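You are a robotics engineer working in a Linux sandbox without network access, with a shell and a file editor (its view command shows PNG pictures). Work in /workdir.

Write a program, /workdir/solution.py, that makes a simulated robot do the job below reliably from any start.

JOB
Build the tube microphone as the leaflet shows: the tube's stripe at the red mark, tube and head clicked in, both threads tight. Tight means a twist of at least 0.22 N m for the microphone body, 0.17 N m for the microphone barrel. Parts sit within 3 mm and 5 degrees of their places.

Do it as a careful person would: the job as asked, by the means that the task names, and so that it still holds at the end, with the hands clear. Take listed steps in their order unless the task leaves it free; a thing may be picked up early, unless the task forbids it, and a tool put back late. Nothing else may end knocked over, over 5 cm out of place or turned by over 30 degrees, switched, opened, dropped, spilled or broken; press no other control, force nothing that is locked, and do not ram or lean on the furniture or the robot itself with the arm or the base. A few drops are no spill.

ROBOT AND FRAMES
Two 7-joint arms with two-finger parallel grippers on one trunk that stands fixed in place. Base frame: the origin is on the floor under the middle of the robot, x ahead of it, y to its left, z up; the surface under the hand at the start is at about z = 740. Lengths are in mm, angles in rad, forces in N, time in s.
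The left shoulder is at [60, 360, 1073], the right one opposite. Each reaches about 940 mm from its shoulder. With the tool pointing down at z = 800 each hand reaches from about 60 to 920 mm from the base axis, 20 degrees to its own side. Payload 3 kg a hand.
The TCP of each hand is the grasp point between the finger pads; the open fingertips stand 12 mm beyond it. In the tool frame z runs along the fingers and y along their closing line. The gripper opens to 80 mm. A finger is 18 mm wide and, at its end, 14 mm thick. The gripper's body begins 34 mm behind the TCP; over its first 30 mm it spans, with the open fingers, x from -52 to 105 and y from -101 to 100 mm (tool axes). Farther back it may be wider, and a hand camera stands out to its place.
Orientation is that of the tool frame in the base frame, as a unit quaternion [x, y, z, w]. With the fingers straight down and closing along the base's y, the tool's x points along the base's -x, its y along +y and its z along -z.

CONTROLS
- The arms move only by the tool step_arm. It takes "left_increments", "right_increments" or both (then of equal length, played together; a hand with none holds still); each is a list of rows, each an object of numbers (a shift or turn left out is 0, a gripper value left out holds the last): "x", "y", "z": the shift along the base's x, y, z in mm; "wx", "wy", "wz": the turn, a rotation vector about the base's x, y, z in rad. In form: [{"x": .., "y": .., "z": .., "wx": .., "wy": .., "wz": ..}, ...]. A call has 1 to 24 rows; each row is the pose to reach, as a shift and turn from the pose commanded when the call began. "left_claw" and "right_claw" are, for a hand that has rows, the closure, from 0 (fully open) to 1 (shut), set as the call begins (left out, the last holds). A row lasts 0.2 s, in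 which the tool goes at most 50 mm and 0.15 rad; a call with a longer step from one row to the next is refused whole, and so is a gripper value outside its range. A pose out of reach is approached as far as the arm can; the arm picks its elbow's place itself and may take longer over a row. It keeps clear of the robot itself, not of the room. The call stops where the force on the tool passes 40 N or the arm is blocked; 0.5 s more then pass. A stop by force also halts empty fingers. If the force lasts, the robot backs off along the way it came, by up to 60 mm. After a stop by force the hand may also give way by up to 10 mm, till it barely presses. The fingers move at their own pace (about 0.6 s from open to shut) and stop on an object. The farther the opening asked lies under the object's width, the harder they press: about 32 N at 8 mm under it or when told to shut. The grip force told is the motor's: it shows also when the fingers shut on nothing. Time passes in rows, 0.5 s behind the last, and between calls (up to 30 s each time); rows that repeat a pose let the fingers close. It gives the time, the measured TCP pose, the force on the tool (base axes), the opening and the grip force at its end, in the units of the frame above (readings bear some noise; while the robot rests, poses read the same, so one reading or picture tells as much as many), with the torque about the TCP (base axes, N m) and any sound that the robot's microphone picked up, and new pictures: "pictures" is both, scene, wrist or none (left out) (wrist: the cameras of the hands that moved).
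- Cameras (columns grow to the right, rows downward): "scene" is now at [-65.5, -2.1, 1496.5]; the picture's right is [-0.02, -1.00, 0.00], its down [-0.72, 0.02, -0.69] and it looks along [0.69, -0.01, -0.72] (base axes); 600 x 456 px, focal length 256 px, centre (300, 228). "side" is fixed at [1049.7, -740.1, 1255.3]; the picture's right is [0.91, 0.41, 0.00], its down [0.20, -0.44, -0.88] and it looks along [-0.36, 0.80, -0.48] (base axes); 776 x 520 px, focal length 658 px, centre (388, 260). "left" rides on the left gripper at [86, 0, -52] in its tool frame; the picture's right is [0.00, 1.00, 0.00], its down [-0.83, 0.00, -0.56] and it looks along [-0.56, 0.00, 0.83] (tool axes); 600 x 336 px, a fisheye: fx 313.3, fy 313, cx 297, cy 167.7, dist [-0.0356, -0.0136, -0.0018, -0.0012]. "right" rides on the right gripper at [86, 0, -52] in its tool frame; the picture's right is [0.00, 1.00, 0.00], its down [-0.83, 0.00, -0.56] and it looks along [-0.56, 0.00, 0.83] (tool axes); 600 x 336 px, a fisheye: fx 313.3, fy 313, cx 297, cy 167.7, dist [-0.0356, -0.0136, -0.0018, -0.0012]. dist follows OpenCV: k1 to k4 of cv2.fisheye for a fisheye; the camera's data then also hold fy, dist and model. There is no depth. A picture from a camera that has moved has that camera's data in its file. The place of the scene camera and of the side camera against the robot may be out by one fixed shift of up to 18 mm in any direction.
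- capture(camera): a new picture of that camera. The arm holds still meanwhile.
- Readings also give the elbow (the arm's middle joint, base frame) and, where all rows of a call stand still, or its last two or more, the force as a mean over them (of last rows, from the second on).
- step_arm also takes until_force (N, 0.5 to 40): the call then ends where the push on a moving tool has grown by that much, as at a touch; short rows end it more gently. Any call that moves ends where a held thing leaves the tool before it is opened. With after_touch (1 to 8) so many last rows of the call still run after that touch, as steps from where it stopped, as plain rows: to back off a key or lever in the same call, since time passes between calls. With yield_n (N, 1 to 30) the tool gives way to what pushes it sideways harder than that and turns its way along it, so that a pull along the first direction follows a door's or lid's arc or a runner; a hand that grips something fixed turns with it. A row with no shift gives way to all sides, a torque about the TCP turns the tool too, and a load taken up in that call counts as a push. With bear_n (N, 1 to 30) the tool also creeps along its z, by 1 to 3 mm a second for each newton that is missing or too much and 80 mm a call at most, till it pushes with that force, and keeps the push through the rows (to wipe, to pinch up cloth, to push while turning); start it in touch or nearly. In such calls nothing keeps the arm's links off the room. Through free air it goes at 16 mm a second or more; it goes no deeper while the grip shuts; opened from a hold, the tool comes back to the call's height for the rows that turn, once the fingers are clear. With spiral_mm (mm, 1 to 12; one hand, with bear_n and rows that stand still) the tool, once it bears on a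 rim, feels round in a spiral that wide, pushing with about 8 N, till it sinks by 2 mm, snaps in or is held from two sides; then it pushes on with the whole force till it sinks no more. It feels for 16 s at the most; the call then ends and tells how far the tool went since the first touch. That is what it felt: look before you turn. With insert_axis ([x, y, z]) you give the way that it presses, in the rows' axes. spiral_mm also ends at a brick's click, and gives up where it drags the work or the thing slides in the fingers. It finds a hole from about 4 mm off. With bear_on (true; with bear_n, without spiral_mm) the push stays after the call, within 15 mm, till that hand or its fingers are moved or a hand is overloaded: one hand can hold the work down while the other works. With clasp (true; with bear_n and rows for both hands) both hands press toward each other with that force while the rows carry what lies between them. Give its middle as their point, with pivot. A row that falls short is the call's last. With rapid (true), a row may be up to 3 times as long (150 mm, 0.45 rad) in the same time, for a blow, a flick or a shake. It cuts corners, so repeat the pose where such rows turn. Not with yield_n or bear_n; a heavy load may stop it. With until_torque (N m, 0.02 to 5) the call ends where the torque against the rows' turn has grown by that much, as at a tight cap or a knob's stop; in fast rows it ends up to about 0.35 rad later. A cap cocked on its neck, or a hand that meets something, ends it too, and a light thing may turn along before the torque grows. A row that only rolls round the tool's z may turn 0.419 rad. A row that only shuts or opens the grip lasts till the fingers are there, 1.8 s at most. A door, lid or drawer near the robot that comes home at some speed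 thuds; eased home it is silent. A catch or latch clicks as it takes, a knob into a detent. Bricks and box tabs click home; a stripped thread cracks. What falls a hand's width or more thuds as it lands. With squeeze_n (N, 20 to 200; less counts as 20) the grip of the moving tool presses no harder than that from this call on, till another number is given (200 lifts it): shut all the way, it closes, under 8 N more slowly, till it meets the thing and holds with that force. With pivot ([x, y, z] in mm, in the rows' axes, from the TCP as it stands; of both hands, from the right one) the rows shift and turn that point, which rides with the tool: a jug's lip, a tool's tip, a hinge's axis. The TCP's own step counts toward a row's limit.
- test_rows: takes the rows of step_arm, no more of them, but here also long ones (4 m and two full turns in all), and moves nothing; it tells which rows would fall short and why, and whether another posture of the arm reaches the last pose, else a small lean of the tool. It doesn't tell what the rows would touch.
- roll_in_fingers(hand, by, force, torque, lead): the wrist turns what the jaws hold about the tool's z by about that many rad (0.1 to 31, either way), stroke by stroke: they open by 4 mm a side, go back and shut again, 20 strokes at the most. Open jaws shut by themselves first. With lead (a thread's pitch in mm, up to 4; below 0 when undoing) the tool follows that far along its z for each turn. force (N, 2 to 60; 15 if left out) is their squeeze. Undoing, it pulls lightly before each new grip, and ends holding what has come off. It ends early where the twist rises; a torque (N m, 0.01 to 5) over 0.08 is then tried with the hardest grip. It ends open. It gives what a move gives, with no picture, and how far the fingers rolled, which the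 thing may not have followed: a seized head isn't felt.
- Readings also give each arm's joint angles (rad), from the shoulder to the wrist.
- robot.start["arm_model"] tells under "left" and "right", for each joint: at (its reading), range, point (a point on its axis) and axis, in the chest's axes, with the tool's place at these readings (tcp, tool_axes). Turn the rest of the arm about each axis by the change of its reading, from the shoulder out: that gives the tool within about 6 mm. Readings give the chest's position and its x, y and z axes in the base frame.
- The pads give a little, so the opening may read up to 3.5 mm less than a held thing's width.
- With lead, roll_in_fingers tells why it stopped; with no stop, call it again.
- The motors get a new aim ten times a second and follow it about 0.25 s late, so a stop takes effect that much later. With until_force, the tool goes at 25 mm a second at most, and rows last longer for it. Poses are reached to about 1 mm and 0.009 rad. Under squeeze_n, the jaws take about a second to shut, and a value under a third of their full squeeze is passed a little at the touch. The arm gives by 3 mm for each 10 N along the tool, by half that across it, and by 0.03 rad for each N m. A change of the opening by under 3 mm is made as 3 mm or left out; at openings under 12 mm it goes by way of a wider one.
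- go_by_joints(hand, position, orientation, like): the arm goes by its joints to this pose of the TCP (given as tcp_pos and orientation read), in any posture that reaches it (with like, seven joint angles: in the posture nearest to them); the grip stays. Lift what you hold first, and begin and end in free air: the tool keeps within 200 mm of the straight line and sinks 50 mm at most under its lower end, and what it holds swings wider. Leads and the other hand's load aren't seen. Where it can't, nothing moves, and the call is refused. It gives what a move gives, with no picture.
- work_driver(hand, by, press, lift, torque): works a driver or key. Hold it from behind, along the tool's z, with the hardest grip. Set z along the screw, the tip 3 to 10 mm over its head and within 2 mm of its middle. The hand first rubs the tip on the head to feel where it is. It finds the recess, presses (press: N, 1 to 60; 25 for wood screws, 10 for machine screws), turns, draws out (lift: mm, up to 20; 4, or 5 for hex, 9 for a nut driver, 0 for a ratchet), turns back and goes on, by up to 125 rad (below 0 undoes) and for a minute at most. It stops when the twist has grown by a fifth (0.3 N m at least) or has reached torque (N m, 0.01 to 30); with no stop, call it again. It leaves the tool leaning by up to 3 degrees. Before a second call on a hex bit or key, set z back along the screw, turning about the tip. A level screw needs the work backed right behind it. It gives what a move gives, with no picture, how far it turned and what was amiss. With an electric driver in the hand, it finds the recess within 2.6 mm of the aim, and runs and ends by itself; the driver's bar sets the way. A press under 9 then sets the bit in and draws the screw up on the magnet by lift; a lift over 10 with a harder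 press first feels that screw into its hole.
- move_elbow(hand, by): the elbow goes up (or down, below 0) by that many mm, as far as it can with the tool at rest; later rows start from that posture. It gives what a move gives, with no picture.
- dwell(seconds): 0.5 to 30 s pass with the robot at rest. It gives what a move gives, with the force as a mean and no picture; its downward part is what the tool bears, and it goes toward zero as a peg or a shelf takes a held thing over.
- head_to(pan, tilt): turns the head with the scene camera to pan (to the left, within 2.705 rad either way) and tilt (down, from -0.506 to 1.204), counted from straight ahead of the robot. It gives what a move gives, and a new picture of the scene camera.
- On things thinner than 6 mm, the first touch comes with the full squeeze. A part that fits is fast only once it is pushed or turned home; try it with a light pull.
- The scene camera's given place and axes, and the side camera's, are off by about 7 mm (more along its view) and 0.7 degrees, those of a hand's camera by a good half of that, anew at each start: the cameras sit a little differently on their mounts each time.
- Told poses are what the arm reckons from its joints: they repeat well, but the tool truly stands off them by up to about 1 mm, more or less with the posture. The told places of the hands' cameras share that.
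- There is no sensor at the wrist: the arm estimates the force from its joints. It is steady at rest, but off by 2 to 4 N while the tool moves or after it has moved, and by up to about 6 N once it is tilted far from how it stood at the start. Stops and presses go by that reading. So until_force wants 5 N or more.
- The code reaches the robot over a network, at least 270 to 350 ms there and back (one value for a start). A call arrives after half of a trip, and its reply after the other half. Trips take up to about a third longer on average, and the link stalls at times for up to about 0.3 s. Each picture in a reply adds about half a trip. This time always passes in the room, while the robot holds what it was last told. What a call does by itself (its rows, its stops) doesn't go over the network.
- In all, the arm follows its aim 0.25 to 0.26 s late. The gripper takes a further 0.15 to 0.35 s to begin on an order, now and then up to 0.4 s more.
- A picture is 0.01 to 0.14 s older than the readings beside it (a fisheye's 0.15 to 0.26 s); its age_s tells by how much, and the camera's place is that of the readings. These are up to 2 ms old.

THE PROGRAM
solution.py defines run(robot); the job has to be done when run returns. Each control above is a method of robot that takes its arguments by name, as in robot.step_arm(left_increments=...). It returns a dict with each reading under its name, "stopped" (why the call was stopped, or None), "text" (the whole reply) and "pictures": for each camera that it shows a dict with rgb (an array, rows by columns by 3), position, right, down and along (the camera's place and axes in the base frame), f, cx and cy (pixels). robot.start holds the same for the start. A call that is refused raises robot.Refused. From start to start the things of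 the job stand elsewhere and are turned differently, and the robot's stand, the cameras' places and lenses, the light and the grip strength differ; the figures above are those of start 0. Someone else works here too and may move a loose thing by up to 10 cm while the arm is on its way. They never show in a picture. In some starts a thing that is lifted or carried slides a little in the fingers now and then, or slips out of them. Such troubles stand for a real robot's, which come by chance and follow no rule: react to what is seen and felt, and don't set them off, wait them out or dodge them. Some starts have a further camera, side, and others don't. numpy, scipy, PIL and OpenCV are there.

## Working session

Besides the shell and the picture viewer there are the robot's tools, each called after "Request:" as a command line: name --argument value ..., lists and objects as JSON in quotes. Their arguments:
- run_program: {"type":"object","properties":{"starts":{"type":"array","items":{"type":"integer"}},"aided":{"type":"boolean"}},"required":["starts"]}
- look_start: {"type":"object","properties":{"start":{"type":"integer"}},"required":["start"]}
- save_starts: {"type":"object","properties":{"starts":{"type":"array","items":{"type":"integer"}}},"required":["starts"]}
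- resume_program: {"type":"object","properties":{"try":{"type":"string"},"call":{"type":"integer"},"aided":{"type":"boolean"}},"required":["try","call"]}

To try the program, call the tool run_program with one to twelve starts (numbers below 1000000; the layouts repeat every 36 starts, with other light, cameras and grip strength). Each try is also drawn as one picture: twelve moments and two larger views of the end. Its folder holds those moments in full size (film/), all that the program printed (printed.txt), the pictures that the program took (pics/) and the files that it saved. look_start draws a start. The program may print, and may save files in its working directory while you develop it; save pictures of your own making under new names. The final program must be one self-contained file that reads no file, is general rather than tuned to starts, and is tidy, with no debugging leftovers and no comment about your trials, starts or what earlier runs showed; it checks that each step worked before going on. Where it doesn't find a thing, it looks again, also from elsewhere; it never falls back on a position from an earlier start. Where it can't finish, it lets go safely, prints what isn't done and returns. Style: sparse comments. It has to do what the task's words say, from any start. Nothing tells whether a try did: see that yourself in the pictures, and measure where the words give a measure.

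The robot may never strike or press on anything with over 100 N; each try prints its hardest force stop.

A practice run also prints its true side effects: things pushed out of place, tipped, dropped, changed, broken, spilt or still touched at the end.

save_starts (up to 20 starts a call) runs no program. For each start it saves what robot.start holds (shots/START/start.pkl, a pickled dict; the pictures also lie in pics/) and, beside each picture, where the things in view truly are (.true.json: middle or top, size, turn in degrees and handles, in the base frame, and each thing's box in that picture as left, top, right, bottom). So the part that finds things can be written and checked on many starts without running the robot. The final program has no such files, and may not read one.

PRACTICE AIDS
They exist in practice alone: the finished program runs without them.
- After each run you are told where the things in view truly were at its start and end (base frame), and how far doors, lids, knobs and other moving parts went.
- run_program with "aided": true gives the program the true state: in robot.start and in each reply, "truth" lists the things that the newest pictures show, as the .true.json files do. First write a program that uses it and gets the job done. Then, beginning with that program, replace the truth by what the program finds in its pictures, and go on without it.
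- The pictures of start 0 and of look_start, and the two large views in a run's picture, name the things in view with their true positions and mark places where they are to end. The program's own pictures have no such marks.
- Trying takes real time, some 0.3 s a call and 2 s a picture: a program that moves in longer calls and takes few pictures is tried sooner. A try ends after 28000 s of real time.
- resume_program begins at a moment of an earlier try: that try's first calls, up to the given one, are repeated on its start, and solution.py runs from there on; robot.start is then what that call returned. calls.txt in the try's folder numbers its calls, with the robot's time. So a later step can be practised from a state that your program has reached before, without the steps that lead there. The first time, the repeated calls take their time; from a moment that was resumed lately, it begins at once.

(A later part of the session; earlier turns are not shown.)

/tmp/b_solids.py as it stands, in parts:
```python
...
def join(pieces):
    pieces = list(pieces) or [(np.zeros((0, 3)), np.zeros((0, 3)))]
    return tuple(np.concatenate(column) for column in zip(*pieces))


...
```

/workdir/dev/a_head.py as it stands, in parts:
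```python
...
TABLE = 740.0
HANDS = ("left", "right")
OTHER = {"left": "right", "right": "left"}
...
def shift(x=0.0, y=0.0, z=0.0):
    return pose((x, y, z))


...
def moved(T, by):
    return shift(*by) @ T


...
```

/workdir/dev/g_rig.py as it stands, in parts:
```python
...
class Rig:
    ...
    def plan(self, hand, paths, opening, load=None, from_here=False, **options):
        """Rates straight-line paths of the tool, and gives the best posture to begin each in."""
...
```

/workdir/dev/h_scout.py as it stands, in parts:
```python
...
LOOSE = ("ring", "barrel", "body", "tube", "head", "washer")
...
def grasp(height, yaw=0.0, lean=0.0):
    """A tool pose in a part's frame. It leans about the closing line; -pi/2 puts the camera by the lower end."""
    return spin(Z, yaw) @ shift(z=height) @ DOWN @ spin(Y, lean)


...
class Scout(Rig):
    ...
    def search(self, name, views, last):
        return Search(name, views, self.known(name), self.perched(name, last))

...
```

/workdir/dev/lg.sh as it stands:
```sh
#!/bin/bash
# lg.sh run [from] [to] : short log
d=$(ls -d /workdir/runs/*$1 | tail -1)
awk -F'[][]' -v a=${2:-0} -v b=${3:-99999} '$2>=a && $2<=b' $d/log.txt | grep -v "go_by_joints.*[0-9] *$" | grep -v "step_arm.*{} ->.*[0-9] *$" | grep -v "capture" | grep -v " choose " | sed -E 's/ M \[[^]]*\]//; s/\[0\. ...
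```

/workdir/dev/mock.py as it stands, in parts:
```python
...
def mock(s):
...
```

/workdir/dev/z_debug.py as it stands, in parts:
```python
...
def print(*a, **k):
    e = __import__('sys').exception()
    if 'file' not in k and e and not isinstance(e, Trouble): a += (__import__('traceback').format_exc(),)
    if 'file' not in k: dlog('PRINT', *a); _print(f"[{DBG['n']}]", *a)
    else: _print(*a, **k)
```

```bash
cd /workdir/runs; for r in 059_start336 059_start352; do echo == $r; cat $r/printed.txt; done; cd ../dev; for r in 059_start336 059_start352; do n=$(grep -n "CHECKPOINT shield" ../runs/$r/log.txt | head -1 | sed -E 's/.*\[([0-9]+)\].*/\1/'); echo == $r $n; W=190 ./lg.sh $r $n | grep -v " fit " | grep -E "check_load|height|spiral|PRINT|DONE|sight_work" | head -40; done; grep -h "height .* shield" ../runs/0[5-7]*/log.txt | awk '{print $5}' | sort -n | awk '{a[int($1/4)]++} END{for(k in a) print k*4, a[k]}' | sort -n; grep -h "spiral" ../runs/0[5-7]*/log.txt | wc -l
```

```text
== 059_start336
[204] Trouble with the ring: the ring doesn't sit in its place.
[378] Trouble with the shield: the shield doesn't go on.
[393] The microphone is built.
[393] calls 393 real 1469
== 059_start352
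[181] Trouble with the ring: the ring has slipped out of the fingers.
[227] Trouble with the ring: the ring has slipped out of the fingers.
[287] Trouble with the ring: the ring doesn't sit in its place.
[468] Trouble with the shield: the shield doesn't go on.
[482] Trouble with the shield: the shield doesn't go on.
[559] The microphone is built.
[559] calls 559 real 1655
== 059_start336 350
[350] sight_work [ 406.47 -156.86 739.94] hd 90 tilt 0 TRUE foot [406.0, -157.0, 762.0] yaw 90.0 tilt 0 z [740.0, 785.0]
[350] DONE head True TRUE head [406.0, -187.0, 928.0] yaw -54.0 tilt 0 z [892.0, 963.0]
[367] check_load right shield at [ -0.05 0.27 212.64] z [-0. -0. -1.] TRUE shield [408.0, -105.0, 918.0] yaw -91.0 tilt 0 z [808.0, 1028.0]
[367] sight_work [ 405.4 -156.28 739.83] hd 90 tilt 0 TRUE foot [406.0, -157.0, 762.0] yaw 90.0 tilt 0 z [740.0, 785.0]
[369] check_load right shield at [ -0.06 0.21 212.52] z [-0. -0. -1.] TRUE shield [405.0, -104.0, 901.0] yaw -90.0 tilt 1 z [791.0, 1012.0]
[369] sight_work [ 405.66 -156.44 739.78] hd 90 tilt 0 TRUE foot [406.0, -157.0, 762.0] yaw 90.0 tilt 0 z [740.0, 785.0]
[371] check_load right shield at [ -0.06 0.19 212.51] z [-0. -0. -1.] TRUE shield [407.0, -105.0, 893.0] yaw -91.0 tilt 0 z [783.0, 1003.0]
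[371] sight_work [ 405.67 -156.36 739.84] hd 90 tilt 0 TRUE foot [406.0, -157.0, 762.0] yaw 90.0 tilt 0 z [740.0, 785.0]
[373] height right shield 18.7
[374] height right shield 18.7
[375] height right shield 18.7
[376] t880 step_arm right {'bear_n': 10, 'spiral_mm': 3, 'insert_axis': [0, 0, -1]} -> [ 406. -105.9 990.3] F [ 1.7 -0.5 9. ] w 10.1 34.2 the right tool went since the first touch: [0.3, -2.
[376] height right shield 18.2
[378] PRINT Trouble with the shield: the shield doesn't go on.
[381] check_load right shield at [ -0.1 -1.8 212.61] z [-0. -0. -1.] TRUE shield [408.0, -104.0, 919.0] yaw 90.0 tilt 1 z [808.0, 1030.0]
[381] sight_work [ 406.71 -156.99 739.93] hd 89 tilt 0 TRUE foot [406.0, -157.0, 762.0] yaw 90.0 tilt 0 z [740.0, 785.0]
[383] check_load right shield at [ -0.1 -3.16 212.63] z [-0. -0. -1.] TRUE shield [406.0, -105.0, 901.0] yaw 90.0 tilt 1 z [790.0, 1011.0]
[383] sight_work [ 406.68 -157.12 739.98] hd 89 tilt 0 TRUE foot [406.0, -157.0, 762.0] yaw 90.0 tilt 0 z [740.0, 785.0]
[385] check_load right shield at [ -0.11 -2.13 212.16] z [-0. -0. -1.] TRUE shield [406.0, -105.0, 894.0] yaw 89.0 tilt 1 z [784.0, 1005.0]
[385] sight_work [ 407.02 -156.87 740.05] hd 89 tilt 0 TRUE foot [406.0, -157.0, 762.0] yaw 90.0 tilt 0 z [740.0, 785.0]
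[387] height right shield -0.1
[387] height right shield -0.1
[387] height right shield -0.1
[387] height right shield -0.1
[391] sight_work [ 406.83 -156.95 739.97] hd 89 tilt 0 TRUE foot [406.0, -157.0, 762.0] yaw 90.0 tilt 0 z [740.0, 785.0]
[391] DONE shield True TRUE shield [407.0, -105.0, 871.0] yaw 89.0 tilt 0 z [761.0, 981.0]
[393] PRINT The microphone is built.
[393] PRINT calls 393 real 1469
== 059_start352 439
[439] sight_work [640.83 -67.65 739.97] hd 153 tilt 0 TRUE foot [642.0, -67.0, 762.0] yaw 153.0 tilt 0 z [740.0, 785.0]
[439] DONE head True TRUE head [669.0, -81.0, 928.0] yaw 6.0 tilt 2 z [892.0, 964.0]
[457] check_load left shield at [ -0. -0. 212.] z [-0. 0. -1.] TRUE shield [594.0, -44.0, 900.0] yaw 153.0 tilt 0 z [790.0, 1010.0]
[457] sight_work [640.73 -65.31 739.93] hd 153 tilt 0 TRUE foot [642.0, -67.0, 762.0] yaw 153.0 tilt 0 z [740.0, 785.0]
[459] check_load left shield at [ -0. -0. 212.] z [-0. 0. -1.] TRUE shield [595.0, -43.0, 881.0] yaw 153.0 tilt 0 z [771.0, 991.0]
[459] sight_work [640.9 -65.14 739.97] hd 153 tilt 0 TRUE foot [642.0, -67.0, 762.0] yaw 153.0 tilt 0 z [740.0, 785.0]
[461] check_load left shield at [ -0. -0. 212.] z [-0. 0. -1.] TRUE shield [595.0, -43.0, 874.0] yaw 153.0 tilt 0 z [764.0, 985.0]
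[461] sight_work [640.75 -65.16 739.98] hd 153 tilt 0 TRUE foot [642.0, -67.0, 762.0] yaw 153.0 tilt 0 z [740.0, 785.0]
[463] height left shield 19.3
[464] height left shield 19.3
[465] height left shield 19.2
[466] t1031 step_arm left {'bear_n': 10, 'spiral_mm': 3, 'insert_axis': [0, 0, -1]} -> [595.6 -39.6 990.1] F [-0.3 0. 7.8] w 9.1 32.5 the left tool went since the first touch: [0.4, 2.7, -0.
[466] height left shield 18.0
[468] PRINT Trouble with the shield: the shield doesn't go on.
[471] check_load left shield at [ -0. -0. 212.] z [-0. 0. -1.] TRUE shield [594.0, -44.0, 901.0] yaw 153.0 tilt 1 z [790.0, 1011.0]
[471] sight_work [641.08 -65.33 739.99] hd 153 tilt 0 TRUE foot [642.0, -67.0, 762.0] yaw 153.0 tilt 0 z [740.0, 785.0]
[473] check_load left shield at [ 0.1 -2.98 214.34] z [-0. 0. -1.] TRUE shield [595.0, -43.0, 883.0] yaw 153.0 tilt 1 z [772.0, 993.0]
[473] sight_work [640.78 -65.44 739.95] hd 153 tilt 0 TRUE foot [642.0, -67.0, 762.0] yaw 153.0 tilt 0 z [740.0, 785.0]
[475] check_load left shield at [ 0.01 -5.5 215.81] z [-0. -0. -1.] TRUE shield [594.0, -45.0, 879.0] yaw 153.0 tilt 1 z [769.0, 990.0]
[475] sight_work [640.48 -65.22 740. ] hd 153 tilt 0 TRUE foot [642.0, -67.0, 762.0] yaw 153.0 tilt 0 z [740.0, 785.0]
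[477] height left shield 14.3
[478] height left shield 14.4
[479] height left shield 14.3
[480] t1068 step_arm left {'bear_n': 10, 'spiral_mm': 3, 'insert_axis': [0, 0, -1]} -> [592.6 -43.9 989. ] F [0.9 0.7 7.3] w 9.1 31.5 the left tool went since the first touch: [0.5, 2.9, -1.
[480] height left shield 12.9
[482] PRINT Trouble with the shield: the shield doesn't go on.
[489] check_load left shield at [ -0.01 5.5 215.81] z [-0. -0. -1.] TRUE shield [672.0, 126.0, 870.0] yaw 119.0 tilt 47 z [787.0, 953.0]
[501] check_load right shield at [ -6. 0. 104.] z [-1. 0. -0.] TRUE shield [671.0, 126.0, 869.0] yaw 119.0 tilt 47 z [787.0, 952.0]
[525] check_load right shield at [ -3.81 0.14 106.62] z [-1. 0. 0.] TRUE shield [596.0, 137.0, 877.0] yaw 62.0 tilt 45 z [793.0, 962.0]
[547] check_load left shield at [ -0.04 -1.78 209.75] z [ 0. 0. -1.] TRUE shield [593.0, -44.0, 921.0] yaw 153.0 tilt 0 z [810.0, 1031.0]
[547] sight_work [640.85 -65.18 739.96] hd 153 tilt 0 TRUE foot [642.0, -67.0, 762.0] yaw 153.0 tilt 0 z [740.0, 785.0]
[549] check_load left shield at [ -0.07 -1.72 209.38] z [ 0. 0. -1.] TRUE shield [595.0, -43.0, 901.0] yaw 153.0 tilt 0 z [791.0, 1011.0]
[549] sight_work [640.85 -65.48 739.94] hd 153 tilt 0 TRUE foot [642.0, -67.0, 762.0] yaw 153.0 tilt 0 z [740.0, 785.0]
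[551] check_load left shield at [ -0.09 -1.6 209.34] z [-0. 0. -1.] TRUE shield [594.0, -43.0, 893.0] yaw 153.0 tilt 0 z [783.0, 1003.0]
[551] sight_work [640.91 -65.45 739.96] hd 153 tilt 0 TRUE foot [642.0, -67.0, 762.0] yaw 153.0 tilt 0 z [740.0, 785.0]
[553] height left shield 1.0
[553] height left shield 1.0
[553] height left shield 1.0
[553] height left shield 1.0
[557] sight_work [640.83 -65.12 739.98] hd 153 tilt 0 TRUE foot [642.0, -67.0, 762.0] yaw 153.0 tilt 0 z [740.0, 785.0]
0 210
12 4
16 17
20
```

```bash
cd /workdir/runs; for f in $(grep -l "spiral" 0[3-7]*/log.txt); do grep -E "height (left|right)|spiral" $f | awk -v f=$f '/spiral/{s=1; next} /height/{ if(s){print f, $4, prev, "->", $5; s=0}; prev=$5}'; done | column -c 200; echo; grep -h "height .* shield" 0[4-7]*/log.txt | wc -l
```

```text
319bash: column: command not found
```

```bash
cd /workdir/runs; for f in $(grep -l "spiral" 0[3-7]*/log.txt); do grep -E "height (left|right)|spiral" $f | awk -v f=${f%/*} '/spiral/{s=1; next} /height/{ if(s){print f, $4, prev, "->", $5; s=0}; prev=$5}'; done | sort -k2,2; grep -l "height .* shield" 0[4-7]*/log.txt | wc -l
```

```text
038_start195 body 9.4 -> 5.9
038_start204 body 10.3 -> 5.6
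040_start231 body 8.8 -> 5.0
040_start232 body 11.1 -> 5.8
040_start246 body 9.5 -> 6.3
041_start254 body 8.6 -> 4.9
041_start257 body 11.9 -> 6.4
041_start258 body 10.0 -> 5.7
041_start259 body 10.1 -> 6.5
041_start260 body 9.1 -> 5.5
041_start262 body 9.7 -> 6.3
043_start240 body 10.7 -> 5.6
043_start268 body 10.6 -> 6.1
043_start277 body 11.4 -> 5.9
043_start280 body 11.4 -> 6.5
043_start283 body 11.8 -> 7.2
046_start293 body 9.9 -> 5.8
046_start294 body 10.7 -> 5.8
048_start303 body 10.9 -> 6.4
055_start316 body 9.3 -> 5.8
057_start329 body 9.9 -> 6.0
057_start330 body 10.7 -> 6.2
040_start217 shield 17.7 -> -0.5
059_start336 shield 18.7 -> 18.2
059_start352 shield 14.3 -> 12.9
059_start352 shield 19.2 -> 18.0
072_start360 shield 16.8 -> 16.6
072_start360 shield 18.5 -> 18.3
038_start199 tube 11.1 -> 0.5
038_start202 tube 5.7 -> 5.8
038_start204 tube 11.8 -> 0.7
038_start209 tube 17.5 -> 5.5
038_start215 tube 10.6 -> -1.0
040_start225 tube 10.1 -> -0.9
040_start232 tube 9.2 -> 7.5
040_start232 tube 9.7 -> 8.4
041_start257 tube 10.5 -> -0.3
041_start262 tube 11.7 -> -0.9
041_start266 tube 11.7 -> -1.0
043_start232 tube 9.7 -> -1.8
043_start268 tube 12.0 -> -0.3
043_start276 tube 11.4 -> -0.3
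043_start283 tube 12.6 -> 0.2
046_start290 tube 14.4 -> 4.3
046_start292 tube 10.2 -> -0.0
046_start294 tube 5.6 -> 5.8
046_start297 tube 11.2 -> 1.8
046_start299 tube 15.9 -> 5.3
057_start327 tube 15.4 -> 4.3
072_start399 tube 7.1 -> 6.1
072_start399 tube 7.3 -> 7.1
038_start195 washer 25.1 -> 0.2
038_start196 washer 22.6 -> -2.1
038_start199 washer 24.0 -> -0.6
038_start200 washer 19.0 -> 18.9
038_start200 washer 19.6 -> 19.1
038_start200 washer 20.0 -> 19.0
038_start200 washer 20.2 -> 19.8
038_start200 washer 20.5 -> 19.9
038_start200 washer 20.5 -> 20.4
038_start202 washer 26.7 -> 0.4
038_start204 washer 25.3 -> 0.1
040_start216 washer 24.3 -> 0.0
040_start219 washer 23.4 -> -1.3
040_start220 washer 24.8 -> 0.3
040_start225 washer 24.3 -> 0.0
040_start236 washer 26.8 -> 0.4
041_start254 washer 26.6 -> 0.4
041_start265 washer 23.9 -> -0.6
041_start266 washer 22.5 -> 0.2
041_start275 washer 7.7 -> -0.6
043_start284 washer 25.8 -> 1.1
043_start285 washer 26.5 -> 0.4
046_start288 washer 24.2 -> -0.1
046_start291 washer 24.6 -> 0.1
046_start292 washer 23.3 -> -1.1
046_start296 washer 26.8 -> 0.3
046_start298 washer 23.6 -> 13.8
046_start298 washer 24.4 -> -1.5
046_start299 washer 8.8 -> -0.5
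048_start300 washer 14.0 -> -0.5
055_start317 washer 24.4 -> -0.2
055_start339 washer 21.6 -> -4.9
057_start324 washer 23.7 -> -0.7
057_start327 washer 14.6 -> 0.8
058_start342 washer 24.1 -> 0.5
065_start377 washer 14.4 -> 0.5
068_start389 washer 26.0 -> -0.2
070_start399 washer 25.0 -> 16.6
070_start399 washer 29.5 -> 29.4
96
```

```bash
cd /workdir/runs; for f in 0[4-7]*/log.txt; do grep -E "check_load (left|right) head|put_down|spot head" $f | awk -v f=${f%/*} '/check_load/{h=1; next} /put_down/{ if(h){p=1}; h=0; next} /spot head True/{ h=0; if(p){print f, $(NF-2), $NF; p=0}}'; done | awk '{printf "%s:%s/%s  ", $1,$2,$3} END{print ""}'; cat ../dev/e_find.py
```

```text
040_start216:147/90  040_start220:15/67  040_start220:60/89  040_start231:57/90  040_start246:67/67  041_start257:-138/66  041_start259:42/67  043_start240:75/89  043_start248:105/90  043_start268:-0/66  043_start268:3/67  043_start268:-0/90  043_start277:-165/90  043_start284:119/67  046_start288:148/90  046_start293:-137/67  046_start295:5/93  048_start300:-126/90  048_start303:57/90  055_start312:-85/68  055_start313:-165/89  055_start318:44/90  055_start320:121/90  057_start303:72/90  057_start324:170/67  057_start329:-133/66  057_start339:72/90  057_start5:-134/89  058_start331:5/90  058_start340:-30/89  059_start344:-85/90  059_start346:-59/90  059_start349:-165/89  059_start354:75/90  072_start360:146/90  072_start364:-43/66  072_start364:30/134  072_start364:30/66  072_start364:30/96  072_start364:4/134  072_start364:-59/89  


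# ---------------------------------------------------------------- finding things by their colours

# Middle and spread of brightness, redness and blueness, as logarithms against the lit mat.
COLOURS = {
    "mat": ((-0.2, 0.0, 0.02), (0.6, 0.07, 0.08)),
    "black": ((-0.7, 0.22, 0.06), (0.45, 0.08, 0.09)),
    "steel": ((-0.1, 0.2, 0.14), (0.75, 0.11, 0.12)),
    "white": ((0.35, 0.24, 0.2), (0.45, 0.09, 0.13)),
    "brass": ((-0.2, 0.33, -0.25), (0.6, 0.14, 0.2)),
    "brown": ((-0.5, 0.47, -0.02), (0.5, 0.15, 0.1)),
    "red": ((-0.4, 1.0, -0.02), (0.7, 0.33, 0.2)),
    "wood": ((0.1, 0.38, -0.07), (0.45, 0.09, 0.09)),
}
TONES = np.array([[1 / 3, 1, 0.073], [1 / 3, -1, -0.927], [1 / 3, 0, 1.073]], np.float32)
CELL = 4.0


def mat_colour(views):
    logs = np.concatenate([view.logs.reshape(-1, 3) for view in views])
    green = logs @ (-1, 2, -1)
    return np.median(logs[green > np.percentile(green, 70)], axis=0)


def likeness(view, colour):
    middle, spread = np.array(COLOURS[colour], np.float32)
    misfit = ((((view.logs - view.cast) @ TONES - middle) / spread) ** 2).sum(-1)
    return 1 / (1 + (misfit / 2.2) ** 2)


def light_at(view, place):
    """The mat's colour in the light around this place."""
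    tones = (sample(view.logs, view.project(circle(45, TABLE, 2)[0] + (*place[:2], 0))) - view.cast) @ TONES
    green = np.linalg.norm(tones[:, 1:], axis=1) < 0.12
    return view.cast + (min(np.median(tones[green, 0]) + 0.2, 0) if green.sum() > 10 else 0)


def uncovered(view, things):
    """A picture that is 1 where neither the things nor the hand are seen."""
    mask = view.within(np.indices(view.size).T).astype(np.float32).copy()
    for T, shape in [*things, *view.blockers]:
        for solid in shape.solids:
            points = put(inv(view.T) @ T, solid.outline(put(inv(T), view.eye), 6)[0])
            points = points[points[:, 2] > 5]
            if len(points) > 2:
                cv2.fillConvexPoly(mask, cv2.convexHull(view.pixels(points).round().astype(np.int32)), 0)
    return mask


def stencil(name, rest):
    """Points by colour on the top of a resting thing, and on the mat around it."""
    step = EXTENT[name] / 22
    span = np.arange(-26, 27) * step
    ys = span[span < -20] if name == "leaflet" else span  # the leaflet hides what is behind it
    grid = np.stack(np.meshgrid(span, ys, np.arange(rest[2, 3] + EXTENT[name], 0, -step / 2), indexing="ij"), -1)
    distances = np.array([solid.distance(put(inv(rest), grid)) for solid in SHAPES[name].solids])
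    inside = distances.min(0) < step / 4
    covered = inside.any(2).astype(np.uint8)
    i, j = np.nonzero(covered)
    k = inside.argmax(2)[i, j]
    colours = np.array([getattr(solid, "colour", "") for solid in SHAPES[name].solids])[distances[:, i, j, k].argmin(0)]
    marks = {colour: grid[i, j, k][colours == colour] for colour in sorted(set(colours) - {""})}
    away = cv2.distanceTransform(1 - covered, cv2.DIST_L2, 5) * step
    marks["mat"] = grid[:, :, -1][abs(away - 6 - step) <= step / 2]
    random = np.random.default_rng(0)
    return {colour: random.permutation(points)[:40] for colour, points in marks.items()}


class Search:
    """Looks for one thing in some views, leaving out what the others cover. A perched thing rests or leans on the foot."""

    def __init__(self, name, views, others, perched=False):
        self.name, self.views, self.others, self.perched = name, views, others, perched
        stand_ins = {SHAPES["leaflet"]: EASEL, SHAPES["foot"]: FITTINGS if perched else SHAPES["foot"]}
        covers = [(T, stand_ins.get(shape, shape)) for T, shape in others]
        self.masks, self.pictures = [uncovered(view, covers) for view in views], {}

    def presence(self, colour, points):
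        if colour not in self.pictures:
            colours = ("mat", "black") if self.perched and colour == "mat" else (colour,)
            self.pictures[colour] = [np.dstack([np.max([likeness(view, each) for each in colours], axis=0) * mask, mask])
                                     for view, mask in zip(self.views, self.masks)]
        total = sum(sample(picture, view.project(points)) for view, picture in zip(self.views, self.pictures[colour]))
        return (total[..., 0] + (0.12 if colour == "mat" else 0.01)) / (total[..., 1] + 0.2)

    def match(self, T):
        """How well the colours agree with the thing resting at this pose."""
        base = shift(*T[:2, 3], TABLE)
        marks = {colour: put(base, points) for colour, points in stencil(self.name, inv(base) @ T).items()}
        if len(self.views) == 1:
            marks = {colour: points[seen(points + 2 * Z, self.views[0].eye, [(T, SHAPES[self.name])])]
                     for colour, points in marks.items()}
        shares = [self.presence(colour, points).mean() for colour, points in marks.items() if len(points)]
        return np.prod(shares) ** (1 / len(shares))

    def guesses(self, rest, low, high):
        margin = int(1.25 * EXTENT[self.name] / CELL) + 1
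        xs, ys = (np.arange(a - margin * CELL, b + margin * CELL, CELL) for a, b in zip(low, high))
        ground = np.stack(np.meshgrid(xs, ys, [TABLE], indexing="ij"), -1)[:, :, 0]
        nx, ny, storey = len(xs) - 2 * margin, len(ys) - 2 * margin, max(6, EXTENT[self.name] / 14)
        headings = np.linspace(0, 2 * np.pi, 1 if self.name in ROUND and abs(rest[2, 2]) > 0.99 else 48, endpoint=False)
        marks, scores = stencil(self.name, rest), np.ones((len(headings), nx, ny), np.float32)
        for colour, points in marks.items():
            levels = np.round(points[:, 2] / storey)
            layers = {level: self.presence(colour, ground + level * storey * Z) for level in set(levels)}
            for score, heading in zip(scores, headings):
                cells = np.round(put(spin(Z, heading), points)[:, :2] / CELL).astype(int).clip(-margin, margin) + margin
                score *= sum(layers[level][i:i + nx, j:j + ny] for (i, j), level in zip(cells, levels)) / len(points)
        for _ in range(4):
            k, i, j = np.unravel_index(scores.argmax(), scores.shape)
            place = shift(xs[i + margin], ys[j + margin], TABLE)
            yield scores[k, i, j] ** (1 / len(marks)), place @ spin(Z, headings[k]) @ rest
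            scores[abs(wrap(headings - headings[k])) < 0.7, max(i - 7, 0):i + 8, max(j - 7, 0):j + 8] = 0

    def pivot(self, T):
        return pose(put(T, MIDDLE.get(self.name, 0) * Z), turn(Z * bearing(T[:, 2])))

    def swung(self, T, count):
        swings = np.linspace(0, 2 * np.pi, count if abs(T[2, 2]) < 0.99 else 1, endpoint=False)
        return [self.pivot(T) @ spin(Z, swing) @ inv(self.pivot(T)) @ T for swing in swings]

    def settle(self, T):
        """The pose near T that fits the edges, and its quality."""
        freedom = (0.01, 1e-4, 1e-4) if abs(T[2, 2]) > 0.99 else WOBBLE.get(self.name, (0.7, 1e-4, 0.01))
        freedom = (4, 0.12, 0.12) if self.perched else freedom
        T, share = fit(SHAPES[self.name], T, self.views, (4, 4, *freedom, 0.15), self.pivot(T), self.others)
        match = self.match(T) * (self.name != "head" or T[2, 2] < 0.5)  # else its stem would be in the table
        return T, np.sqrt(match * share * (share if len(self.views) == 1 else match))  # close up, edges tell more

    def best(self, low=(280, -680), high=(1020, 680)):
        rests = [moved(rest, rise * Z) for rest in RESTS[self.name] for rise in ((9, PLATE) if self.perched else (0,))]
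        guesses = sorted((guess for rest in rests for guess in self.guesses(rest, low, high)), key=lambda guess: -guess[0])
        results = [self.settle(T) for score, T in guesses[:6] if score > 0.75 * guesses[0][0]]
        for count in (12, 2):
            results += [self.settle(T) for T in self.swung(max(results, key=second)[0], count)]
        T, quality = max(results, key=second)
        if self.name == "foot":  # only the edges of its small fittings tell one end from the other
            T = max(T @ ENDS, key=lambda T: fit(FITTINGS, T, self.views, (1, 1, 0.01, 1e-4, 1e-4, 0.01), others=self.others)[1])
        if self.name == "shield":  # the hoop tells nothing of which way the stem lies
            stems = [fit(STEM, T, self.views, (3, 3, 3, 1e-4, 0.07, 0.12), self.pivot(T), self.others) for T in self.swung(T, 24)]
            return self.settle(max(stems, key=second)[0])
        return T, quality


# ---------------------------------------------------------------- the cameras' mounts

def pads(opening):
    corners = np.array([(9, 2, 9), (9, 9.4, 9.1), (9, 9.5, -5.2), (-9, 8.9, -5.7), (-9, 0.5, -5.7), (-9, 0.5, 0.8)])
    corners[:, 1] += opening / 2
    return Group(Drawing([corners, corners * (1, -1, 1)]))


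def rough_mount(views):
    """The shift of a hand's camera that lays the outline of the dark finger pads on the pictures."""
    points, tangents = pads(views[0].opening).outline(None, 1.5)
    shifts = np.stack(np.meshgrid(*[np.arange(-15, 15.1, 0.75)] * 3), -1).reshape(-1, 1, 3)
    ahead, along = (views[0].pixels(put(inv(CAMERA), p)) for p in (points, points + 0.1 * tangents))
    inward = unit(along - ahead) @ [[0, 1], [-1, 0]] * np.sign(points[:, 1:2])
    uv = views[0].pixels(put(inv(CAMERA), points) - shifts)
    grey = np.mean([view.logs.mean(-1) for view in views], axis=0)
    steps = sample(grey, uv - 2 * inward) - sample(grey, uv + 2 * inward)
    return pose(shifts[np.clip(steps, -0.3, 0.6).mean(1).argmax(), 0])


def find_mount(views, things=()):
    """Sets the mount of a hand's camera from its open pads, and from upright things given as (pose, shape)."""
    bare = [View(view.picture, rough_mount(views) if not things else view.mount) for view in views[:2]]
    sightings = [[pads(view.opening), view.tool, [0.01] * 3 + [1e-4] * 3, [same]] for view, same in zip(views, bare)]
    sightings += [[shape, T, (5, 5, 0.01, 1e-4, 1e-4, 0.1), views] for T, shape in things]
    mount = calibrate(sightings, (5, 4, 3, 2, 2))
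    for view in views:
        view.mount = mount
    return mount
```

```bash
cd /workdir/dev; cat > Tfar4.py <<'EOF'
import sys; ARGS=sys.argv[1:]; sys.argv=sys.argv[:1]
exec(open('/workdir/dev/mock.py').read().split("if __name__=='__main__':\n  for s in map")[0])
j=mock(377%36); j.caution=0
for n in ('foot',*LOOSE): j.things.pop(n,None)
for y in (-140,-80,-41,0,30):
  for near,leans in ((4,(0.9,1.0,1.04)),(10,(0.9,1.0,1.04))):
    best=None
    for x in range(850,980,5):
        tips=[shift(x-near,y,TABLE+14)@grasp(0,yaw,lean)@shift(9,0,-12) for yaw in np.radians(np.arange(0,360,7.5)) for lean in leans]
        paths=[[moved(t,(-40,0,45)),moved(t,10*Z),t,moved(t,-50*X)] for t in tips]
        r={h:j.plan(h,paths,0,skip=(OTHER[h],))[0] for h in HANDS}
        h=max(r,key=lambda h:r[h].max())
        if r[h].max()>-np.inf: best=x,h,leans[r[h].argmax()%3]
        elif best and x>best[0]+12: break
    print(y,near,best,flush=True)
EOF
OMP_NUM_THREADS=1 python3 Tfar4.py; cat main_r.py main_x.py | head -60
```

```text
-140 4 (920, 'right', 1.04)
-140 10 (925, 'right', 1.04)
-80 4 (895, 'right', 1.04)
-80 10 (900, 'right', 1.04)
-41 4 (875, 'right', 1.0)
-41 10 (880, 'right', 0.9)
0 4 (885, 'left', 1.0)
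0 10 (890, 'left', 1.0)
30 4 (895, 'left', 1.0)
30 10 (900, 'left', 1.0)
def run(robot):
    job = restore(robot, Builder, BLOB); DBG['n'] = 249
    try:
        job.persist('barrel', lambda: job.add('barrel'), 4); job.withdraw()
    finally: dump()
def run(robot):
    job = Builder(robot)
    R = np.random.default_rng(int(robot.start['left_tcp_pos'][0]*10))
    try:
        job.survey()
        job.persist('foot', job.place_foot, 4)
        def drop(name):
            choice = job.best_grasp(name, HANDS) or job.spare_grasp(name)
            if not choice or not job.pick(name, choice): raise Trouble('no pick')
            hand = choice.hand
            job.glide(hand, moved(job.at[hand], 25 * Z), 60)
            _, grip = job.held[hand]
            P = job.at[hand] @ grip
            B = put(P, BULK[name][:, :3])
            aimat = put(job.things['foot'], np.array([*R.uniform(-1, 1, 2) * (75, 50), 0]))
            d = np.r_[aimat[:2] - B.mean(0)[:2], TABLE + 62 - B[:, 2].min()]
            job.go(hand, [[shift(*aimat) @ spin(Z, a) @ shift(*-aimat) @ moved(job.at[hand], d)] for a in YAWS], skip=(OTHER[hand],))
            del job.held[hand]
            job.jaws(hand, 80)
            job.call('dwell', seconds=2)
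            job.glide(hand, job.at[hand] @ shift(z=-50))
            job.look(hand)
            dlog('DROPPED', TR(name), TR('foot'))
        def fetch(name):
            for _ in range(4):
                if job.held: break
                if name not in job.things: raise Trouble('not seen')
                choice = job.spare_grasp(name)
                if not choice:
                    job.caution = 0.3
                    choice = job.spare_grasp(name)
                if not choice: job.push_clear(name)
                elif job.pick(name, choice): job.glide(choice.hand, moved(job.at[choice.hand], 25 * Z), 60)
            if not job.held: raise Trouble('not taken')
            job.empty()
        for name in ['washer', *R.permutation(LOOSE[:5])[:3]][::-1]:
            name = str(name)
            if not job.persist(name, lambda: drop(name), 1):
                job.persist(name, job.empty, 1); job.find([n for n in LOOSE if n not in job.things]); continue
            job.find([name]); checkpoint(job, 'found_' + name)
            T = job.things.get(name)
            print('FOUND', name, T is not None and (job.perched(name, T), _P(T), put(T, BULK[name][:, :3]).mean(0)), TR(name))
            ok = job.persist(name, lambda: fetch(name), 3)
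            print('FETCHED', name, ok)
            if not ok: job.empty()
        job.withdraw()
    finally: dump()
```

```bash
cd /workdir/dev; cat > Tgrip.py <<'EOF'
import glob,re,numpy as np,collections
num=lambda s:np.array([float(x) for x in re.findall(r'-?\d+\.?\d*(?:e-?\d+)?',s)])
E=collections.defaultdict(list)
bottom={'tube':14,'body':0,'barrel':0,'washer':0,'head':46.4,'shield':0}
for f in sorted(glob.glob('/workdir/runs/0[4-7]*/log.txt')):
    L=open(f).read().split('\n'); last=None
    for i,l in enumerate(L):
        m=re.search(r'fit (\w+) seek_held ([\d.]+) at (\[.*?\]) moved',l)
        if m: last=m.group(1),float(m.group(2)),num(m.group(3))
        m=re.search(r'check_load \w+ (\w+) at (\[.*?\]) z (\[.*?\]) TRUE \w+ (\[.*?\]) yaw \S+ tilt (\d+) z (\[.*?\])',l)
        if m and last and last[0]==m.group(1) and m.group(1) in bottom and int(m.group(5))<3 and any('until_force\': 7' in x for x in L[i+1:i+8]):
            c=num(m.group(4)); z=num(m.group(6))[0]+bottom[m.group(1)]
            E[m.group(1)].append((last[2][2]-z,np.hypot(*(last[2][:2]-c[:2])),last[1],num(m.group(2))[2],f.split('/')[3]))
for n,v in E.items():
    a=np.array([x[:4] for x in v]); print(n,len(v),'dz',np.percentile(a[:,0],[0,5,50,95,100]).round(1),'lat',np.percentile(a[:,1],[50,95,100]).round(1),'grip',np.percentile(a[:,3],[0,5,50,95,100]).round(1))
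    print('    ',[(round(x[0],1),round(x[1],1),x[2],x[3],x[4]) for x in sorted(v,key=lambda x:-abs(x[0]))[:5]])
EOF
python3 Tgrip.py | sed 's/np.float64//g'
```

```text
washer 22 dz [-0.5 -0.4  0.5  1.4  1.4] lat [1.  1.6 2.3] grip [12.3 13.2 14.3 16.1 18.1]
     [((1.4), (1.4), 0.62, (14.11), '070_start399'), ((1.4), (2.3), 0.69, (12.32), '065_start374'), ((1.2), (1.3), 0.78, (14.15), '072_start364'), ((1.2), (0.7), 0.69, (14.4), '059_start349'), ((1.1), (0.7), 0.8, (13.82), '070_start391')]
body 20 dz [-0.2 -0.1  0.4  1.6  1.8] lat [0.8 1.6 1.7] grip [18.7 18.7 19.7 20.3 20.5]
     [((1.8), (0.3), 0.77, (18.74), '059_start336'), ((1.6), (0.8), 0.96, (18.7), '059_start346'), ((1.3), (1.2), 0.95, (18.66), '070_start391'), ((1.0), (0.7), 0.93, (19.64), '059_start344'), ((0.9), (1.6), 0.93, (19.49), '072_start360')]
tube 21 dz [-1.6 -0.4  0.9  6.   6.2] lat [1.4 2.4 2.5] grip [31.5 31.9 37.4 39.7 42.1]
     [((6.2), (1.8), 0.64, (31.54), '072_start399'), ((6.0), (2.1), 0.64, (31.92), '072_start399'), ((5.0), (2.5), 0.63, (33.19), '059_start351'), ((4.6), (2.4), 0.71, (33.46), '059_start346'), ((3.9), (2.4), 0.57, (32.68), '065_start374')]
barrel 20 dz [-0.   0.2  1.   1.9  2.2] lat [0.9 1.8 2. ] grip [75.1 75.2 76.2 76.9 77.2]
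     [((2.2), (0.3), 0.7, (75.41), '059_start345'), ((1.9), (0.6), 0.78, (75.33), '059_start336'), ((1.8), (2.0), 0.74, (76.93), '059_start350'), ((1.6), (0.3), 0.66, (76.17), '072_start360'), ((1.5), (1.4), 0.63, (76.84), '059_start344')]
head 20 dz [-0.   0.5  1.3  2.8  3.2] lat [0.8 2.2 3. ] grip [-1.3 -0.8  0.5  1.8  1.9]
     [((3.2), (2.0), 0.69, (0.04), '068_start389'), ((2.8), (0.2), 0.72, (0.11), '059_start351'), ((2.3), (2.2), 0.66, (0.62), '059_start350'), ((2.3), (0.9), 0.65, (-0.26), '059_start344'), ((2.1), (0.3), 0.82, (0.88), '059_start345')]
shield 24 dz [-1.1 -0.9  0.2 11.7 16.8] lat [1.4 4.1 5.6] grip [208.6 209.5 211.6 213.8 215.8]
     [((16.8), (4.4), 0.28, (212.0), '059_start352'), ((13.5), (5.6), 0.45, (215.81), '059_start352'), ((1.8), (1.9), 0.64, (210.19), '059_start346'), ((1.7), (2.4), 0.71, (210.25), '072_start399'), ((1.7), (0.2), 0.75, (211.26), '068_start383')]
```

```bash
cd /workdir/dev; cat > Tgrip2.py <<'EOF'
import glob,re,numpy as np,collections
num=lambda s:np.array([float(x) for x in re.findall(r'-?\d+\.?\d*(?:e-?\d+)?',s)])
for f in sorted(glob.glob('/workdir/runs/0[4-7]*/log.txt')):
    L=open(f).read().split('\n'); last=None; out=[]; tr=None; hs=[]
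    for i,l in enumerate(L):
        if 'hand_over' in l and not tr: out=[]
        m=re.search(r'fit tube seek_held ([\d.]+) at (\[.*?\]) moved',l)
        if m: last=float(m.group(1)),num(m.group(2))
        m=re.search(r'check_load \w+ tube at (\[.*?\]) z (\[.*?\])',l)
        if m and last and num(m.group(2))[2]<-0.9:
            g=num(m.group(1)); out.append(f'{g[2]:.1f}/{np.hypot(*g[:2]):.1f}({last[0]:.2f})')
            t=re.search(r'TRUE tube (\[.*?\]) yaw \S+ tilt (\d+) z (\[.*?\])',l)
            if t and int(t.group(2))<4: tr=g[2]+last[1][2]-num(t.group(3))[0]-14
        m=re.search(r'height \w+ tube (\S+)',l)
        if m: hs.append(m.group(1))
    if out: print(f.split('/')[3],' '.join(out[:6]),'| true',tr and round(tr,1),'h',hs[:1],hs[-1:])
EOF
python3 Tgrip2.py | tail -60; cat c_fit.py | sed -n 60,175p
```

```text
059_start336 36.5/0.2(0.56) 35.8/1.1(0.67) 35.5/1.4(0.65) 35.3/1.5(0.65) | true 36.8 h ['2.9'] ['2.9']
059_start344 36.5/0.4(0.62) 37.5/0.7(0.77) 37.7/0.9(0.85) 37.6/0.7(0.81) | true 37.6 h ['12.6'] ['0.7']
059_start345 37.8/1.0(0.68) 39.0/1.9(0.66) 39.2/1.8(0.63) 38.9/2.1(0.63) | true 39.8 h ['1.9'] ['1.9']
059_start346 37.1/0.4(0.70) 35.0/2.9(0.45) 33.5/3.9(0.73) 33.5/3.9(0.71) | true 38.1 h ['16.3'] ['5.2']
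059_start347 36.3/2.6(0.62) 35.8/3.7(0.66) 37.2/3.6(0.62) 37.4/3.6(0.64) | true 37.1 h ['0.6'] ['0.6']
059_start348 36.3/1.2(0.68) 34.5/0.7(0.55) 34.9/1.1(0.53) 34.7/1.1(0.43) | true 36.5 h ['3.9'] ['3.9']
059_start349 38.6/0.2(0.74) 40.0/0.7(0.52) 41.6/0.8(0.64) 42.1/0.9(0.72) | true 42.1 h ['0.2'] ['0.2']
059_start350 38.3/0.7(0.36) 37.4/0.4(0.66) 38.3/0.1(0.58) 38.9/0.2(0.62) | true 39.6 h ['2.0'] ['2.0']
059_start351 36.8/1.1(0.55) 36.0/2.6(0.37) 33.7/4.1(0.69) 33.2/4.5(0.63) | true 38.2 h ['6.1'] ['6.1']
059_start352 35.4/1.8(0.51) 36.0/1.4(0.54) 37.0/1.3(0.63) 37.5/1.0(0.65) | true 37.1 h ['12.4'] ['0.1']
059_start353 36.1/1.1(0.56) 37.8/0.8(0.65) 36.0/0.7(0.44) 38.3/0.4(0.64) | true 36.7 h ['-0.3'] ['-0.3']
059_start354 36.7/0.8(0.60) 33.9/1.6(0.53) 33.6/2.2(0.62) 33.5/2.0(0.57) | true 35.9 h ['3.3'] ['3.3']
065_start374 34.4/2.3(0.57) 33.7/3.4(0.57) 32.4/4.5(0.67) 32.7/4.0(0.57) | true 36.6 h ['4.3'] ['4.3']
065_start377 37.4/0.3(0.55) 37.3/0.2(0.62) 36.1/0.2(0.54) 35.7/0.4(0.54) | true 37.3 h ['3.4'] ['3.4']
068_start383 38.1/0.2(0.68) 39.7/0.7(0.68) 39.7/0.5(0.62) 39.7/0.5(0.68) | true 39.6 h ['1.2'] ['1.2']
068_start389 37.8/0.3(0.70) 39.5/1.6(0.66) 38.8/0.8(0.69) 38.7/0.7(0.73) | true 38.5 h ['0.6'] ['0.6']
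070_start391 36.9/0.9(0.70) 37.9/0.1(0.82) 38.0/0.1(0.69) 38.4/0.5(0.72) | true 38.2 h ['11.5'] ['1.4']
072_start360 37.1/1.1(0.71) 36.7/2.2(0.65) 37.2/2.1(0.62) 37.3/2.0(0.64) | true 38.9 h ['2.4'] ['2.4']
072_start364 36.8/1.3(0.55) 39.1/2.2(0.75) 38.9/2.4(0.66) 38.8/2.4(0.64) | true 38.6 h ['10.8'] ['0.1']
072_start399 35.6/1.9(0.70) 32.8/2.1(0.50) 32.7/2.6(0.49) 31.9/3.1(0.64) 32.3/3.0(0.66) 31.8/3.1(0.51) | true 37.8 h ['7.3'] ['6.1']


def visible_outline(view, shape, T, others=()):
    """Points of the shape's outline in its own frame, and their normals in the picture."""
    step = max(1.2, 3.5 * gap(view.T, T) / view.picture["f"])
    points, tangents = shape.outline(put(inv(T), view.eye), step)
    world = put(T, points)
    uv = view.project(world)
    along = view.project(put(T, points + 0.1 * tangents)) - uv
    keep = view.within(uv, 6)
    keep[keep] = seen(world[keep], view.eye, [(T, shape), *others, *view.blockers])
    return points[keep], unit(along[keep] + 1e-12) @ [[0, 1], [-1, 0]]


def nearest_edges(view, uv, normals, reach):
    """Pixels of the best edge along each normal, with weights."""
    offsets = np.arange(-reach - 1, reach + 1.01, 0.5)
    across = uv[:, None] + normals[:, None] * offsets[:, None]
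    sideways = (normals @ [[0, -1], [1, 0]])[:, None]
    profile = sum(sample(view.logs, across + k * sideways) for k in (-1.5, 0, 1.5)) / 3
    strength = contrast(profile[:, 2:] - profile[:, :-2])
    left, mid, right = strength[:, :-2], strength[:, 1:-1], strength[:, 2:]
    offsets = offsets[2:-2]
    merit = np.sqrt(mid) * (mid >= left) * (mid > right) * np.exp(-(offsets / reach) ** 2)
    pick = np.arange(len(uv)), merit.argmax(1)
    bend = np.minimum(left[pick] + right[pick] - 2 * mid[pick], -1e-6)
    offset = offsets[pick[1]] + np.clip((left[pick] - right[pick]) / bend / 4, -0.25, 0.25)
    weight = np.clip((mid[pick] - 0.02) / 0.06, 0, 1) * (merit[pick] > 0)
    return uv + normals * offset[:, None], weight


def nudge(d):
    return pose(d[:3], turn(d[3:]))


def edge_terms(view, shape, T, frame, reach, others):
    """Edge misfits, their weights, and their slopes by a nudge of the thing (in `frame`) and of the camera."""
    points, normals = visible_outline(view, shape, T, others)
    if len(points) == 0:
        return np.zeros(0), np.zeros(0), np.zeros((0, 6)), np.zeros((0, 6))
    world = put(T, points)
    c = put(inv(view.T), world)
    uv = view.pixels(c)
    found, weight = nearest_edges(view, uv, normals, reach)
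    misfit = ((found - uv) * normals).sum(1)
    slope = np.stack([((view.pixels(c + 0.01 * e) - uv) * normals).sum(1) / 0.01 for e in (X, Y, Z)], 1)
    local = slope @ view.T[:3, :3].T @ frame[:3, :3]
    weight = weight / (1 + (misfit / (0.3 * reach)) ** 2) ** 2
    return misfit, weight, np.c_[local, np.cross(put(inv(frame), world), local)], -np.c_[slope, np.cross(c, slope)]


def lock_on(shape, T, views, spread, frame, others):
    """Of many nudges, drawn ever nearer to the best so far, the one that lays the outline most on edges."""
    outlines = []
    for view in views:
        points, normals = visible_outline(view, shape, T, others)
        uv = view.project(put(T, points))
        slopes = np.stack([view.project(put(frame @ nudge(0.01 * step) @ inv(frame) @ T, points)) - uv
                           for step in np.diag(spread)]) / 0.01
        outlines.append((view, uv, slopes, np.round(bearing(normals.T) * 8 / np.pi).astype(int) % 8))
    count = max(sum(len(uv) for _, uv, *_ in outlines), 1)
    random, best = np.random.default_rng(0), np.zeros((1, 6))
    for scale, keep in ((0.9, 30), (0.3, 12), (0.15, 5), (0.07, 2), (0.03, 1)):
        nudges = np.vstack([best, random.choice(best, 700) + random.normal(0, scale, (700, 6))])
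        scores = -0.001 * (nudges ** 2).sum(1)
        for view, uv, slopes, directions in outlines:
            u, v = np.clip(uv + np.tensordot(nudges, slopes, 1) + 0.5, 0, np.subtract(view.size, 1)).astype(int).T
            scores += view.edges[directions[:, None], v, u].sum(0) / count
        best = nudges[np.argsort(-scores)[:keep]]
    return best[0]


def fit(shape, T, views, freedom, frame=None, others=()):
    """Fits a pose to the edges. `freedom` gives the spread of three shifts and three turns in `frame`.

    Returns the pose and the share of the outline that lies on edges.
    """
    spread, frame = np.array(freedom, float), shift(*T[:3, 3]) if frame is None else frame
    local, total = inv(frame) @ T, lock_on(shape, T, views, spread, frame, others)
    frame = frame @ nudge(total * spread)
    for reach in (4, 3, 2, 2):
        misfit, weight, slopes, _ = join(edge_terms(v, shape, frame @ local, frame, reach, others) for v in views)
        if len(misfit) < 12:
            return T, 0.0
        J = slopes * spread
        trust = weight / (0.7 * reach) ** 2
        d = np.linalg.solve(J.T * trust @ J + np.eye(6), J.T @ (trust * misfit) - total)
        total, frame = total + d, frame @ nudge(d * spread)
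    return frame @ local, np.mean((abs(misfit) < 1) * (weight > 0.1))


def calibrate(sightings, reaches=(8, 8, 6, 4, 3, 2, 2, 2)):
    """Fits one camera's mount together with things given as [shape, pose, freedom, views]."""
    views = [v for *_, group in sightings for v in group]
    spread = np.concatenate([[4, 4, 4, 0.008, 0.008, 0.008]] + [s[2] for s in sightings])
    total = np.zeros(len(spread))
    for reach in reaches:
        H, g = np.eye(len(spread)), -total
        for k, (shape, T, _, group) in enumerate(sightings):
            misfit, weight, own, camera = join(edge_terms(v, shape, T, shift(*T[:3, 3]), reach, ()) for v in group)
            J = np.zeros((len(misfit), len(spread)))
            J[:, :6], J[:, 6 * k + 6:6 * k + 12] = camera, own
            J *= spread
            trust = weight / (0.7 * reach) ** 2
            H, g = H + J.T * trust @ J, g + J.T @ (trust * misfit)
        d = np.linalg.solve(H, g)
        total = total + d
        steps = (d * spread).reshape(-1, 6)
        mount = views[0].mount @ nudge(steps[0])
        for view in views:
            view.mount = mount
        for sighting, step in zip(sightings, steps[1:]):
            frame = shift(*sighting[1][:3, 3])
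            sighting[1] = frame @ nudge(step) @ inv(frame) @ sighting[1]
    return mount
```

```bash
cd /workdir/dev; cat Tdrift.py | head -40; cat sv.py; ls /workdir/runs/*/views.pkl | wc -l
```

```text
import glob,re,sys
import numpy as np
name=sys.argv[1]
mid={'head':-11,'tube':22,'barrel':52,'washer':7,'body':24,'shield':110,'ring':6}[name]
for d in sorted(sum((glob.glob(f'/workdir/runs/{b}_start*') for b in sys.argv[2:]),[])):
    L=open(d+'/log.txt').read().split('\n'); out=[]
    for i,l in enumerate(L):
        m=re.search(rf'fit {name} check_load (\S+) at \[([^]]*)\]',l)
        if m:
            g=re.search(r'at \[([^]]*)\] z \[([^]]*)\] TRUE \w+ \[([^]]*)\] yaw (\S+) tilt (\d+)',L[i+1])
            if not g: continue
            G=np.array(g[1].split(),float); z=np.array(g[2].split(),float)
            if z[2]>-0.7: continue
            at=np.array(m[2].split(),float); tr=np.array(g[3].split(','),float)
            e=at+(0,0,mid)-tr
            out.append(f"{m[1]}({G[0]:.1f},{G[2]:.1f})"+(f"e{np.hypot(*e[:2]):.0f},{e[2]:.0f}t{g[5]}" if int(g[5])<20 else ''))
    print(d[-12:],*out[:7])
"""sv.py run_dir n1 n2 ... : show logged views with fits. n:x0,y0,x1,y1 crops"""
exec(open('/workdir/dev/dv.py').read())
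def load(run):
    run=sorted(glob.glob(f'/workdir/runs/*{run}'))[-1]; out={}
    for d in pickle.load(open(run+'/views.pkl','rb')):
        d['picture']['rgb']=cv2.imdecode(d['picture']['rgb'],1)
        v=View(d['picture'],d['mount']); v.tool=v.told@inv(CAMERA); v.blockers=[(v.tool,hand_solid(d['opening']))]
        v.__dict__.update({k:d[k] for k in('n','hand','opening','cast','fits','things','held','at','truth')}); out[d['n']]=v
    return out
def show(v,box=None,s=1,fits=True,gamma=0.7):
    im=(255*(v.picture['rgb'][...,::-1]/255)**gamma).astype('uint8')
    x0,y0,x1,y1=box or (0,0,*v.size)
    im=cv2.resize(im[y0:y1,x0:x1],None,fx=s,fy=s,interpolation=cv2.INTER_CUBIC)
    last={}
    for f in v.fits if fits else ():
        k=f[0],f[4]
        if f[4]!='settle' or k not in last or f[2]>last[k][2]: last[k]=f
    for i,f in enumerate(last.values()):
        for u in f[3]: cv2.circle(im,tuple(int(k) for k in ((u-(x0,y0)+.5)*s-.5)*16),10,[(0,255,255),(255,0,255),(255,255,0)][i%3],-1,cv2.LINE_AA,4)
    return im
if __name__=='__main__':
    os.system('rm -f /tmp/a.png')
    ims=[];lab=[];box=None;s=1;cols=2;fits=True
    for a in sys.argv[1:]:
        if a.startswith('r'): V=load('start'+a[1:] if '_' not in a else a[1:])
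        elif a.startswith('b'): box=tuple(map(int,a[1:].split(','))) if a[1:] else None
        elif a.startswith('s'): s=float(a[1:])
        elif a.startswith('c'): cols=int(a[1:])
        elif a=='n': fits=not fits
        else: ims.append(show(V[int(a)],box,s,fits)); lab.append(a)
    mont(ims,cols,labels=lab)
182
```

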